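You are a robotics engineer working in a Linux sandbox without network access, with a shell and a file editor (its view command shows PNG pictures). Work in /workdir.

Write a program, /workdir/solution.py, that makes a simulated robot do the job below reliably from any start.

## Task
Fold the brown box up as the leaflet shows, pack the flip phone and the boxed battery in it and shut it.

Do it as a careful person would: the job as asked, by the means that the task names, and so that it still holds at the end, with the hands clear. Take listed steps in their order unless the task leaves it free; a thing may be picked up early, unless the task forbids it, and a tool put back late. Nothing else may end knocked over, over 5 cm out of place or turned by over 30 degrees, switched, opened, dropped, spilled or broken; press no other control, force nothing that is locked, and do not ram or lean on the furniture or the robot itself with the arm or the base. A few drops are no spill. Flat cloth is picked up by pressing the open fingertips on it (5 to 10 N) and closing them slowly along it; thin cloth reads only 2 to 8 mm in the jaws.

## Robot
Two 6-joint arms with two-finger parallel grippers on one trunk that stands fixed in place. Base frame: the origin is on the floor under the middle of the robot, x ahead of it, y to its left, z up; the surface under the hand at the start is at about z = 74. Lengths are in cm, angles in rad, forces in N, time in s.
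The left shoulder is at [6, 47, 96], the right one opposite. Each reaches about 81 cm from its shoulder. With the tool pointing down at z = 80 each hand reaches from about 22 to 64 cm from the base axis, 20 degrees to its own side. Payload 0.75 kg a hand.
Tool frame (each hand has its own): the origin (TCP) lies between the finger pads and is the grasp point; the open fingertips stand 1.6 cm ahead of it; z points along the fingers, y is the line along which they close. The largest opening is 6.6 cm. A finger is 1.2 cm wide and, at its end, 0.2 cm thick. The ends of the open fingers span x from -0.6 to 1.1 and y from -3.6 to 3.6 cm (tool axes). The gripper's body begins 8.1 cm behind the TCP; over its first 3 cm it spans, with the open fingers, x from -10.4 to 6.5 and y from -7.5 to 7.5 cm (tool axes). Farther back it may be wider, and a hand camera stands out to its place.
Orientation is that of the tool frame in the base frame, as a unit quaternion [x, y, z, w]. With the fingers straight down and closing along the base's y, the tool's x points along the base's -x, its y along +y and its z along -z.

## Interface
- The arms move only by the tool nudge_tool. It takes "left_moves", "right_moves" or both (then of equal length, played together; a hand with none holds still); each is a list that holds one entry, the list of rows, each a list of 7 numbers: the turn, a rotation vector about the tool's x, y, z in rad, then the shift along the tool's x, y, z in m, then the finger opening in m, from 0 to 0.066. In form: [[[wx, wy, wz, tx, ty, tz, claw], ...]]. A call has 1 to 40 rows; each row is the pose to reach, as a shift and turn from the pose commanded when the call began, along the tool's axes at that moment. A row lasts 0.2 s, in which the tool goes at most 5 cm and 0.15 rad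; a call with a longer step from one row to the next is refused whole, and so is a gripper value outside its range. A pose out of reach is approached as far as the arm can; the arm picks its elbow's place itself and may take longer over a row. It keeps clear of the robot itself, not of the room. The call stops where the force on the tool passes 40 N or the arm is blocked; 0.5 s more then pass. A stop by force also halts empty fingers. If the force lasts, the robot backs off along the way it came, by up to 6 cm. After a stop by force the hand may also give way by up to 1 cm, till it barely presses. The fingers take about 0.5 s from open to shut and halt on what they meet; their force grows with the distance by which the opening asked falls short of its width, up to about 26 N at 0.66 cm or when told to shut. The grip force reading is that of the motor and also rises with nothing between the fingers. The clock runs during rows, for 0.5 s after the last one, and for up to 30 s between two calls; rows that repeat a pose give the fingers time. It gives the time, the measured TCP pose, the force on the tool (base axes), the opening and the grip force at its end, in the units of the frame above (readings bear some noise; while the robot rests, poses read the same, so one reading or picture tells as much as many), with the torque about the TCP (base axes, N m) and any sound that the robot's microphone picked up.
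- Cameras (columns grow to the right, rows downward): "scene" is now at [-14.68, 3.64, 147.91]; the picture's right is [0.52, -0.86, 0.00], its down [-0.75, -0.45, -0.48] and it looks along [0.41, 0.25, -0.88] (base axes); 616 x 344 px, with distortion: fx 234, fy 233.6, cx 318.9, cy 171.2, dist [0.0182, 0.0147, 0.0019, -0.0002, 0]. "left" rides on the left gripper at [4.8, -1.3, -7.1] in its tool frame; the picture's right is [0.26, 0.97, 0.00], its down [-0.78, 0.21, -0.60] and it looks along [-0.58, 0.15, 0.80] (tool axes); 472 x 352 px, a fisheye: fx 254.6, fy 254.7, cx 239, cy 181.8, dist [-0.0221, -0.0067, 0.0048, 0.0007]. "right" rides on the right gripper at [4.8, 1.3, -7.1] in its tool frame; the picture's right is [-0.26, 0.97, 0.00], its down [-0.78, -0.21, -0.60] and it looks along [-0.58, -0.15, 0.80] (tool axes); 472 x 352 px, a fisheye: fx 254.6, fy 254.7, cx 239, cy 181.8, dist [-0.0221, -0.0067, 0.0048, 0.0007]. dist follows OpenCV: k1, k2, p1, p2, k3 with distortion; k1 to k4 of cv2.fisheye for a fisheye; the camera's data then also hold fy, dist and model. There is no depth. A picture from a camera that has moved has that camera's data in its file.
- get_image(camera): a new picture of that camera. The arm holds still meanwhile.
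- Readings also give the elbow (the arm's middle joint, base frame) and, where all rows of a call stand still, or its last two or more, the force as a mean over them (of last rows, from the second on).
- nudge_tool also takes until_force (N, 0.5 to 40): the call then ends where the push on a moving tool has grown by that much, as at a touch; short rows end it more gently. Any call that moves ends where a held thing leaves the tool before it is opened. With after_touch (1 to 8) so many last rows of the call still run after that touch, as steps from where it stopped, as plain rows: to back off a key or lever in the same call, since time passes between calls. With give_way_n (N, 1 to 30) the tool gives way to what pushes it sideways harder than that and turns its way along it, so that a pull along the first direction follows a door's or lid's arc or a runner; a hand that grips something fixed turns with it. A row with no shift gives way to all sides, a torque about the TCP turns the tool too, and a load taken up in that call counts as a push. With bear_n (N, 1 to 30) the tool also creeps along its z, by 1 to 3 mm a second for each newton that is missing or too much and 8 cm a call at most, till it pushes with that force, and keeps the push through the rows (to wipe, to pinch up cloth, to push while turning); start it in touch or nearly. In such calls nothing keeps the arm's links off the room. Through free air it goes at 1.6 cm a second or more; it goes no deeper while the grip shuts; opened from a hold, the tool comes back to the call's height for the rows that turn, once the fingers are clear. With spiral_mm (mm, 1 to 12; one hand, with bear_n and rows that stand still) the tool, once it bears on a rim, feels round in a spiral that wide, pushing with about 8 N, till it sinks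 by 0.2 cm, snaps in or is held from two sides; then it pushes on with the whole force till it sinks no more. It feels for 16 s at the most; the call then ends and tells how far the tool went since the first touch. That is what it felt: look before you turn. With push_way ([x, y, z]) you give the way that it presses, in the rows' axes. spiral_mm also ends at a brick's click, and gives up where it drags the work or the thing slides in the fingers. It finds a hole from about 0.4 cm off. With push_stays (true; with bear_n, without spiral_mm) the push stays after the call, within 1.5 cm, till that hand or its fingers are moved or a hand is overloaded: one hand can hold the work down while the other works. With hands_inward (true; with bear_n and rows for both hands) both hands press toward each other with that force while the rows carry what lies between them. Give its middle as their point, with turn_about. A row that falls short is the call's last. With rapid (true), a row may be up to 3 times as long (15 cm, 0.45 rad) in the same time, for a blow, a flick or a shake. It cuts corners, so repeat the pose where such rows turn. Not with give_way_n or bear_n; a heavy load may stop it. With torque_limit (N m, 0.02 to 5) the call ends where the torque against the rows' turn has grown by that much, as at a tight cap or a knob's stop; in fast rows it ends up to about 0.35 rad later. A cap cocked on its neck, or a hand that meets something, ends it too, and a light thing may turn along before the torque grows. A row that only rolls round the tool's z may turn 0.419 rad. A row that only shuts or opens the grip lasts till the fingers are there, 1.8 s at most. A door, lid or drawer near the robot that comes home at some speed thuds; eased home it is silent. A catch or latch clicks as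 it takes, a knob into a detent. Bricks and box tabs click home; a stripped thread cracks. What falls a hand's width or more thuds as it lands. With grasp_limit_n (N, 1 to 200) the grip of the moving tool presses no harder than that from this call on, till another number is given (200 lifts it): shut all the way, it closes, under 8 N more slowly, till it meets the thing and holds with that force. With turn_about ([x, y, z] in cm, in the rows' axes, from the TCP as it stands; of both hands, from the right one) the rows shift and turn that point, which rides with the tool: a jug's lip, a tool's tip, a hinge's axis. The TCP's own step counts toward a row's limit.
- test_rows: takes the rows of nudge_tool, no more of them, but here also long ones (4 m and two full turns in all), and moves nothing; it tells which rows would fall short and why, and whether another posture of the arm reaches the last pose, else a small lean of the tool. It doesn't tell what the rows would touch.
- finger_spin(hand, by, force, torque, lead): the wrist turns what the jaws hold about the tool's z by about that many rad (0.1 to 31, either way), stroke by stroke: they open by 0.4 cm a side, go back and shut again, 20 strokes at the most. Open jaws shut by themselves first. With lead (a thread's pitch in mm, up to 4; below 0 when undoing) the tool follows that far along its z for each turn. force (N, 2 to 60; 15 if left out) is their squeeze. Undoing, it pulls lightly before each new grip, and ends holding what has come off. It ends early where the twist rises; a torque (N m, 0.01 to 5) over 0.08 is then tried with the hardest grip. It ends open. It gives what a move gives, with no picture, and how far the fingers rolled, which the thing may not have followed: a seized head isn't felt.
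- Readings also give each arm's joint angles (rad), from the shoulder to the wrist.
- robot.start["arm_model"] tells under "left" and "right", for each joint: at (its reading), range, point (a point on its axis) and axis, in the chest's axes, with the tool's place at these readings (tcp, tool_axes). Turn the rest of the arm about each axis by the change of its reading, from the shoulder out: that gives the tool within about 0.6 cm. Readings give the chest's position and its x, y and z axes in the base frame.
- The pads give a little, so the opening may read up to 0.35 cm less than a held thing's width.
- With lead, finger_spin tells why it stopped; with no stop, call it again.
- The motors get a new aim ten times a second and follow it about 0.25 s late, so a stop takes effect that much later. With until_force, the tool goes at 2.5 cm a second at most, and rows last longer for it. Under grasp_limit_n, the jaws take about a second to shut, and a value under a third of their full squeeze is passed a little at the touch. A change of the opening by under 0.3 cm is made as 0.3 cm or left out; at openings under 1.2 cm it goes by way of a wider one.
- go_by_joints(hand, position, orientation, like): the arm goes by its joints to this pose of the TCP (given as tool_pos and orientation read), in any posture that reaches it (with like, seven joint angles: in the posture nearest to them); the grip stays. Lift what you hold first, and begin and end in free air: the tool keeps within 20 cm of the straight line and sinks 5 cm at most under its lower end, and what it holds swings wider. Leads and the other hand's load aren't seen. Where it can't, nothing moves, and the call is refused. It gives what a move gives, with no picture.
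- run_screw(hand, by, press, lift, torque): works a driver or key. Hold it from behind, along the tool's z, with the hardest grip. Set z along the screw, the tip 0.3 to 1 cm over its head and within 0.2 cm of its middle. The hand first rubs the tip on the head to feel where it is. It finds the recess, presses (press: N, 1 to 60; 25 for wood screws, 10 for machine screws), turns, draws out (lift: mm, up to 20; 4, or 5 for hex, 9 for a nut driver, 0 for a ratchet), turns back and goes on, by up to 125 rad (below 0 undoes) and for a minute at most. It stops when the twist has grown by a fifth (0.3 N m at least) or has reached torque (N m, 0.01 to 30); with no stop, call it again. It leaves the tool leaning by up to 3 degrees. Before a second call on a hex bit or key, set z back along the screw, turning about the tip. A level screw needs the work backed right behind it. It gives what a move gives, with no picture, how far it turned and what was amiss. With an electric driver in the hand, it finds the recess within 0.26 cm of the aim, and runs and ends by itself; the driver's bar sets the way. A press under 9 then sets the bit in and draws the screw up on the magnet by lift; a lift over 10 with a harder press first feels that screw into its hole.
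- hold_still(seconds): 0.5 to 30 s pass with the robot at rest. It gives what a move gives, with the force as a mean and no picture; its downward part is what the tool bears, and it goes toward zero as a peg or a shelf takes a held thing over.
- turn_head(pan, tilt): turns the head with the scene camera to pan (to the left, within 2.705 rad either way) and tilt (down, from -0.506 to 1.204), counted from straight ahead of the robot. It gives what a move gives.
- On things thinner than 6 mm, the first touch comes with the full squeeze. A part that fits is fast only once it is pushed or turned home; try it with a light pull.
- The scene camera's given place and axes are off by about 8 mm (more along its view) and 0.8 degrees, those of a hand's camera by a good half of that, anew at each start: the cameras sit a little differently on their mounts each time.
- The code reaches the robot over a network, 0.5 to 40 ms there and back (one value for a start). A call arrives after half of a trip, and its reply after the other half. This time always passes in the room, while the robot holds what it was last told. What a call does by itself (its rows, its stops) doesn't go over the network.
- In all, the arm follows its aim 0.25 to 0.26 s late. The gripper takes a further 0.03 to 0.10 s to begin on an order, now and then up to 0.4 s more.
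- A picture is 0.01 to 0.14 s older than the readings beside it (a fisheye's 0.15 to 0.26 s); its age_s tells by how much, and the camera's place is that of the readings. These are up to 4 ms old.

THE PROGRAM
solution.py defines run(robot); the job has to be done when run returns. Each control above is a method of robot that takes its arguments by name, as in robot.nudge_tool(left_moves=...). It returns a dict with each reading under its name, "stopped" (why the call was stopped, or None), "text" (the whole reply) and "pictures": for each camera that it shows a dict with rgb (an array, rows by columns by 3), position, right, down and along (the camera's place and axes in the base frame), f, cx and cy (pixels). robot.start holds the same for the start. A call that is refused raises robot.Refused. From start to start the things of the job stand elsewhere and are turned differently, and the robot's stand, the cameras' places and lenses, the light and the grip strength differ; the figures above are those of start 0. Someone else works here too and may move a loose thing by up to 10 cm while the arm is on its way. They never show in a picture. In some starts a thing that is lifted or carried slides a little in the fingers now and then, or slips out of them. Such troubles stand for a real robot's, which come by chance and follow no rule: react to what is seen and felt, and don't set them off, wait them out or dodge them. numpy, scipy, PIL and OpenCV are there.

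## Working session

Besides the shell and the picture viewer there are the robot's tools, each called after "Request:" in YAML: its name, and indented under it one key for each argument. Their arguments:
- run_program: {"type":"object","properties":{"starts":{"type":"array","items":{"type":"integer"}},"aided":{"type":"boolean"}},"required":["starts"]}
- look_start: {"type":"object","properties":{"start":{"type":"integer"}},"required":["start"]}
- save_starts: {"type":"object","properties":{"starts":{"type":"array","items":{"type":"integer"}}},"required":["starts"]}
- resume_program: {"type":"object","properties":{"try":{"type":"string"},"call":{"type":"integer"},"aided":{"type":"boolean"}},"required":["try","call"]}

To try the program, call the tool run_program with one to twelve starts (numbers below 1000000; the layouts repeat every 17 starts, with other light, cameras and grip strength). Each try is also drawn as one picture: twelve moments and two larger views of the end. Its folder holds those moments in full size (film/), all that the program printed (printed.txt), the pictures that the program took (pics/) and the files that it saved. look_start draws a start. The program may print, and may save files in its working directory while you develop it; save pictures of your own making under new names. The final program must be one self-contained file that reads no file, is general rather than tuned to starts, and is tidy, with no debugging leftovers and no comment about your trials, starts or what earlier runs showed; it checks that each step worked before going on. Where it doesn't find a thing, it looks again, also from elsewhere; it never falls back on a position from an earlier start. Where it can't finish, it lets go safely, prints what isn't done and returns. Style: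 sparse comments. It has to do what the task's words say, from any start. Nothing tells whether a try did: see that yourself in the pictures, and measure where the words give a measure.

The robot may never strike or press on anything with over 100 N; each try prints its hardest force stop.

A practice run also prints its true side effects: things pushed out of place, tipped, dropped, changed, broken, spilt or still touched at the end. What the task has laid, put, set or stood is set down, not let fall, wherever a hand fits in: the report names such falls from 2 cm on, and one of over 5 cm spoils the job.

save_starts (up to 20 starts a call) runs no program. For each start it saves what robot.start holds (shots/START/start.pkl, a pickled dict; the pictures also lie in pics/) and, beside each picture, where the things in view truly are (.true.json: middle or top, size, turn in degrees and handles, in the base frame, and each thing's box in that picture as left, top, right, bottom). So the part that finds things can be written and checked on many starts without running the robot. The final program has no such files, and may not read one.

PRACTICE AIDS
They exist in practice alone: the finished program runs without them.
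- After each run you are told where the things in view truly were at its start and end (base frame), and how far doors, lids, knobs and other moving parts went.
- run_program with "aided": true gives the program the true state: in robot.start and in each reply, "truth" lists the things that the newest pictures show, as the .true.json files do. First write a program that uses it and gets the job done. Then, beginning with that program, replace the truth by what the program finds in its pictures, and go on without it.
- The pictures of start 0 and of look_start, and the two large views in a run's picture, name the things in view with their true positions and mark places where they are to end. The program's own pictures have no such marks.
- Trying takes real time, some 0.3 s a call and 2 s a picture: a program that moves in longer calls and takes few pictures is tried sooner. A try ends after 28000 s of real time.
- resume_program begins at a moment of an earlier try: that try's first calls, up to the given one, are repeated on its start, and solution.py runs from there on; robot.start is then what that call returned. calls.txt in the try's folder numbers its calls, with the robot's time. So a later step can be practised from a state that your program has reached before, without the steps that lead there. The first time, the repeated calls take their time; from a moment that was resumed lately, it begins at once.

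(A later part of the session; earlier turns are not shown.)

```bash
cd /workdir; ls dev; ls runs | tail -5
```

```text
_saved.py
base.py
base_old.py
cal2.pkl
cam.py
e10.py
e11.py
e12.py
e13.py
e14.py
e15.py
e16.py
e17.py
e18.py
e19.py
e2.py
e20.py
e21.py
e22.py
e23.py
e3.py
e4.py
e5.py
e6.py
e7.py
e8.py
e9.py
fit1.py
fit2.py
fit3.py
flat.py
fr.py
fr2.py
g1.py
g2.py
g3.py
g4.py
geo0.pkl
geo0.py
kin.py
mk.sh
mock.py
off.py
out.sh
p1.py
p2.py
saved.py
sheet.py
x2.py
034_start2
035_start2
036_start2
037_start2
038_start2
```

```bash
cd /workdir; cat dev/base.py
```

```text
import numpy as np, cv2, json, pickle, re
from scipy.spatial.transform import Rotation as Rot
np.set_printoptions(precision=2,suppress=True,linewidth=200)
UP=np.array([0,0,1.0]); d=np.radians; JN=[0,1,3,4,5,6]
def unit(v): v=np.array(v,float); return v/np.linalg.norm(v)
def frame(z,y):
    z=unit(z); y=np.array(y,float); y=unit(y-z*(y@z)); return np.column_stack([np.cross(y,z),y,z])
def rot(w):
    a=np.sqrt(w[0]*w[0]+w[1]*w[1]+w[2]*w[2])
    if a<1e-12: return np.eye(3)
    K=np.array([[0,-w[2],w[1]],[w[2],0,-w[0]],[-w[1],w[0],0]])/a
    return np.eye(3)+np.sin(a)*K+(1-np.cos(a))*K@K
def logr(R): return cv2.Rodrigues(R)[0].ravel() if np.trace(R)<2.9 else np.array([R[2,1]-R[1,2],R[0,2]-R[2,0],R[1,0]-R[0,1]])/2*(1+(3-np.trace(R))/6)
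def ortho(R): u,_,vt=np.linalg.svd(R); return u@vt
def hd(az): return np.array([np.cos(d(az)),np.sin(d(az)),0])
def tilt(h,el,roll=0):
    h=unit(h); return frame(h*np.cos(d(el))-UP*np.sin(d(el)),np.cross(UP,h))@rot(UP*d(roll))
class Chain:
    def __init__(s,start,side):
        m=start['arm_model'][side]; c=np.array(start['chest position'])
        s.at=np.array(m['at'])[JN]; s.rng=np.array(m['range'])[JN]; s.pt=np.array(m['point'])[JN]+c
        s.ax=np.array([unit(m['axis'][j]) for j in JN]); s.tcp=np.array(m['tcp'])+c; s.R=ortho(np.array(m['tool_axes']).T)
    def fk(s,q):
        R=np.eye(3); t=np.zeros(3); P=np.empty((6,3)); A=np.empty((6,3))
        for i in range(6):
            P[i]=R@s.pt[i]+t; A[i]=R@s.ax[i]; r=rot(A[i]*(q[i]-s.at[i])); R=r@R; t=r@(t-P[i])+P[i]
        return R@s.tcp+t,R@s.R,P,A
    def jac(s,q,at=None):
        p,R,P,A=s.fk(q); return np.vstack([np.cross(A,(p if at is None else at)-P).T,A.T])
    def ik(s,p,R,q,n=60):
        for it in range(n):
            pp,RR,P,A=s.fk(q); e=np.r_[p-pp,20*logr(R@RR.T)]
            if np.linalg.norm(e)<2e-3: break
            J=np.vstack([np.cross(A,pp-P).T,20*A.T]); dq=np.linalg.solve(J.T@J+np.eye(6)*.3,J.T@e)
            q=np.clip(q+dq*min(1,0.3/np.abs(dq).max()),s.rng[:,0]+.03,s.rng[:,1]-.03)
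        return q,np.linalg.norm(e)
    def solve(s,p,R,near):
        best=None
        for q4,q5,q6 in [near[3:],(0,1,0),(0,1,2),(0,1,-2),(1,.7,-2),(-1,.7,2)]:
            q,e=s.ik(p,R,np.r_[near[:3],q4,q5,q6])
            if e<.02:
                c=np.abs(q-near).sum()+3*(abs(q[3])>1.9)
                if best is None or c<best[0]: best=(c,q)
        return None if best is None else best[1]
MARKS={}; LOG=[]; TRACE=[]; OUT=open('out.txt','w') if __name__!='offline' else None
def log(*a):
    if OUT: print(*a,file=OUT,flush=True)
class Unreachable(Exception): pass
STIFF=np.array([43,265,227,10,37,10.4])*100; FRIC=d(np.array([.25,.56,.52,.13,.15,.25])); NO=np.zeros(3)
class Hand:
    """Aims are true poses of a point of the tool; the command lies beyond them by sag, friction and the wanted push."""
    def __init__(s,rig,side):
        s.rig=rig; s.side=side; s.chain=Chain(rig.model,side); s.off=np.zeros(6); s.sag=np.zeros(6); s.sync(); s.g=min(6.6,max(0,s.width()))
    def width(s): return s.rig.last[s.side+'_gripper_width']
    def grip(s): return s.rig.last[s.side+'_gripper_force']
    def read(s):
        r=s.rig.last; return np.array(r[s.side+'_tool_pos']),Rot.from_quat(r[s.side+'_orientation']).as_matrix()
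    def joints(s): return s.chain.ik(*s.read(),np.array(s.rig.last[s.side+'_joint angles'])[JN],3)[0]+s.off
    def meas(s): return s.chain.fk(s.joints())[:2]
    def at(s,tip): p,R=s.meas(); return p+R@tip
    def sync(s): s.cmd=s.read(); s.q=s.joints(); s.p,s.R=s.meas(); s.way=np.zeros(6); s.F=NO; s.load=np.zeros(6); s.tip=NO
    def set_off(s,off): s.q=s.q-s.off+off; s.off=off; s.p,s.R=s.chain.fk(s.q)[:2]
    def force(s): return np.array(s.rig.last[s.side+'_contact_force'])
    def go(s,p=None,R=None,g=None,F=NO,tip=NO,**kw): return s.rig.drive({s:[aim(p,R,g,F,tip)]},**kw)
    def path(s,pts,**kw): return s.rig.drive({s:pts},**kw)
    def swing(s,q,g=None,**kw):
        n=int(np.abs(q-s.q).max()/.1)+1
        return s.path([aim(*s.chain.fk(s.q+(q-s.q)*i/n)[:2],g) for i in range(1,n+1)],v=4.0,w=.135,**kw)
    def settle(s,n=2,tol=.15):
        for i in range(n):
            p,R=s.meas()
            if np.linalg.norm(p-s.p)<tol: break
            e=s.q-s.joints(); big=abs(e)>d(.1); same=big&(e*s.way>0)
            s.sag=s.sag+np.where(same,e*.6,0); s.way=np.where(big,np.sign(e),s.way); s.go()
def aim(p=None,R=None,g=None,F=NO,tip=NO):
    return (p if p is None else np.array(p,float)-R@tip if R is not None else np.array(p,float),R,g,np.array(F,float),tip)
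class Rig:
    def __init__(s,robot,model=None):
        s.robot=robot; s.last=robot.start; s.model=model or robot.start; s.L=Hand(s,'left'); s.Rt=Hand(s,'right'); s.n=0
    def drive(s,paths,v=3.0,w=0.12,hold=0,touch=False,carry=False,**kw):
        seq={h:[] for h in paths}; cur={h:(h.p,h.R,h.g,h.F,h.tip) for h in paths}; before={h:h.joints() for h in paths}
        for k in range(max(len(x) for x in paths.values())):
            n=1; tgt={}
            for h,pts in paths.items():
                tgt[h]=t=tuple(c if x is None else x for x,c in zip(pts[min(k,len(pts)-1)],cur[h]))
                n=max(n,int(np.ceil(np.linalg.norm(t[0]-cur[h][0])/v-1e-6)),int(np.ceil(np.linalg.norm(logr(cur[h][1].T@t[1]))/w-1e-6)),int(np.linalg.norm(t[3]-cur[h][3])/8))
            for h in paths:
                (p0,R0,g0,F0,t0),(p1,R1,g1,F1,t1)=cur[h],tgt[h]; dw=logr(R0.T@R1)
                for f in np.arange(1,n+1)/n:
                    R=R0@rot(dw*f); tip=t0+(t1-t0)*f; g=g0+(g1-g0)*f
                    seq[h].append(((p0+R0@t0)*(1-f)+(p1+R1@t1)*f-R@tip,R,g if g>1.3 else g1 if g1<1.3 else 1.3,F0+(F1-F0)*f,tip))
                cur[h]=tgt[h]
        rows=[]; st={h:(h.q,h.load,h.way) for h in seq}; prev={h:h.cmd for h in seq}
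        for i in range(len(next(iter(seq.values())))):
            row={}; n=1
            for h in seq:
                p,R,g,F,tip=seq[h][i]; q0,l0,way=st[h]; q,e=h.chain.ik(p,R,q0)
                if e>.15: raise Unreachable(f'{h.side} {p} {q} {e}')
                load=h.chain.jac(q,p+R@tip)[:3].T@F/STIFF
                way=np.clip(way+(q+load-q0-l0)/d(.12),-1,1); st[h]=(q,load,way)
                c=h.chain.fk(q-h.off+h.sag+FRIC*way+load)[:2]; row[h]=(c,seq[h][i],st[h])
                n=max(n,int(np.linalg.norm(c[0]-prev[h][0])/4.9)+1,int(np.linalg.norm(logr(prev[h][1].T@c[1]))/.147)+1)
            for k in range(1,n+1):
                rows.append({h:((prev[h][0]+(r[0][0]-prev[h][0])*k/n,prev[h][1]@rot(logr(prev[h][1].T@r[0][1])*k/n)),r[1],r[2]) for h,r in row.items()})
            prev={h:row[h][0] for h in seq}
        rows+=[rows[-1]]*hold; touch=touch or any(x[3].any() for h in seq for x in seq[h][-1:])
        while rows:
            part=rows[:40]
            args={h.side+'_moves':[[[*map(float,logr(h.cmd[1].T@r[h][0][1])),*map(float,h.cmd[1].T@(r[h][0][0]-h.cmd[0])/100),float(r[h][1][2])/100] for r in part]] for h in seq}
            if hasattr(s.robot,'intent'): s.robot.intent=(s,{h.side:[r[h][2][0] for r in part] for h in seq})
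            s.last=s.robot.nudge_tool(**args,**kw); s.n+=1; why=s.last['stopped'] or ''
            for h in seq: h.cmd,(h.p,h.R,h.g,h.F,h.tip),(h.q,h.load,h.way)=part[-1][h]
            extra=[l for l in s.last['text'].split('\n') if l.strip() and not l.startswith(('t:','left_','right_','chest','head pan','left joints','right joints','stops so far'))]
            if extra: log('   !',' | '.join(extra)[:250])
            rows=rows[40:]
            if 'held thing left' in why and not carry:
                rows=part[max(int(re.search(r'row (\d+)',s.last['text'])[1])-2,0):]+rows
                for h in seq: h.cmd=h.read()
                rows.insert(0,{h:(((h.cmd[0]+r[0][0])/2,h.cmd[1]@rot(logr(h.cmd[1].T@r[0][1])/2)),r[1],r[2]) for h,r in rows[0].items()})
            elif why or 'out of reach' in s.last['text']:
                for h in seq: h.sync()
                touch=True; break
        for h in seq:
            m,Rm=h.meas(); t=cur[h]; q=h.joints()
            if not touch:
                moved=((q-before[h])*h.way>d(.2))&(abs(h.way)>.9); h.sag=np.clip(h.sag+np.where(moved,.5*(h.q-q),0),-.06,.06)
            TRACE.append(dict(side=h.side,p=h.p,R=h.R,q=h.q,sag=h.sag.copy(),off=h.off,read={k:v for k,v in s.last.items() if k not in('pictures','text','truth')}))
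            log(f'#{s.n}',h.side[0],t[0].round(1),'err',m-t[0],np.degrees(logr(Rm@t[1].T)).round(1),'F',h.force(),'g',h.width(),h.grip(),s.last['stopped'] or '')
        return s.last
    def pic(s,cam,tag=''):
        r=s.robot.get_image(camera=cam); s.n+=1
        c=r['pictures'][cam]
        LOG.append(dict(cam=cam,tag=tag,pic=c,read={k:v for k,v in s.last.items() if k not in('pictures','text')},truth=r.get('truth')))
        if 'truth' in r: s.last=dict(s.last,truth=r['truth'])
        return c
    def head(s,pan,tilt): s.last=s.robot.turn_head(pan=pan,tilt=tilt); s.n+=1
    def wait(s,t):
        s.last=s.robot.hold_still(seconds=t); s.n+=1
        extra=[l for l in s.last['text'].split('\n') if l.strip() and not l.startswith(('t:','left_','right_','chest','head pan','left joints','right joints','stops so far'))]
        if extra: log('   !',' | '.join(extra)[:250])
    def mark(s,name,**extra):
        log('MARK',name,s.n)
        MARKS[name]=pickle.dumps(dict(n=s.n,truth=s.last.get('truth'),model={k:s.model[k] for k in('arm_model','chest position')},hands={h.side:{k:v for k,v in h.__dict__.items() if k not in('rig','chain')} for h in(s.L,s.Rt)},extra=extra))
    def dump(s): pickle.dump(MARKS,open('marks.pkl','wb')); pickle.dump(LOG,open('log.pkl','wb')); pickle.dump(TRACE,open('trace.pkl','wb'))
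    def truth(s,tag=''):
        T=s.last.get('truth') or []
        o=[]
        for t in T:
            if t['name']=='brown box': o.insert(0,f"BOX {t['centre']} {t['yaw']} t{t['tilt']}")
            elif 'now' in t and abs(t['now'])>0.5: o.append(f"{t['name'][10:]}={t['now']:.0f}")
        log('   T',tag,'; '.join(o))
def true_box(T):
    t=[x for x in T if x['name']=='brown box'][0]; a=np.radians(t['yaw']+90)
    return np.array([*t['centre'][:2],74.0]),rot(UP*a)
def ang(rig,name):
    for t in rig.last['truth']:
        if t['name']=='brown box '+name: return t['now']
def revive(robot):
    import base64; m=pickle.loads(base64.b64decode(SAVED)); rig=Rig(robot,m['model']); rig.n=m['n']
    for h in(rig.L,rig.Rt): h.__dict__.update(m['hands'][h.side])
    return rig,rig.L,rig.Rt,m['extra']
```

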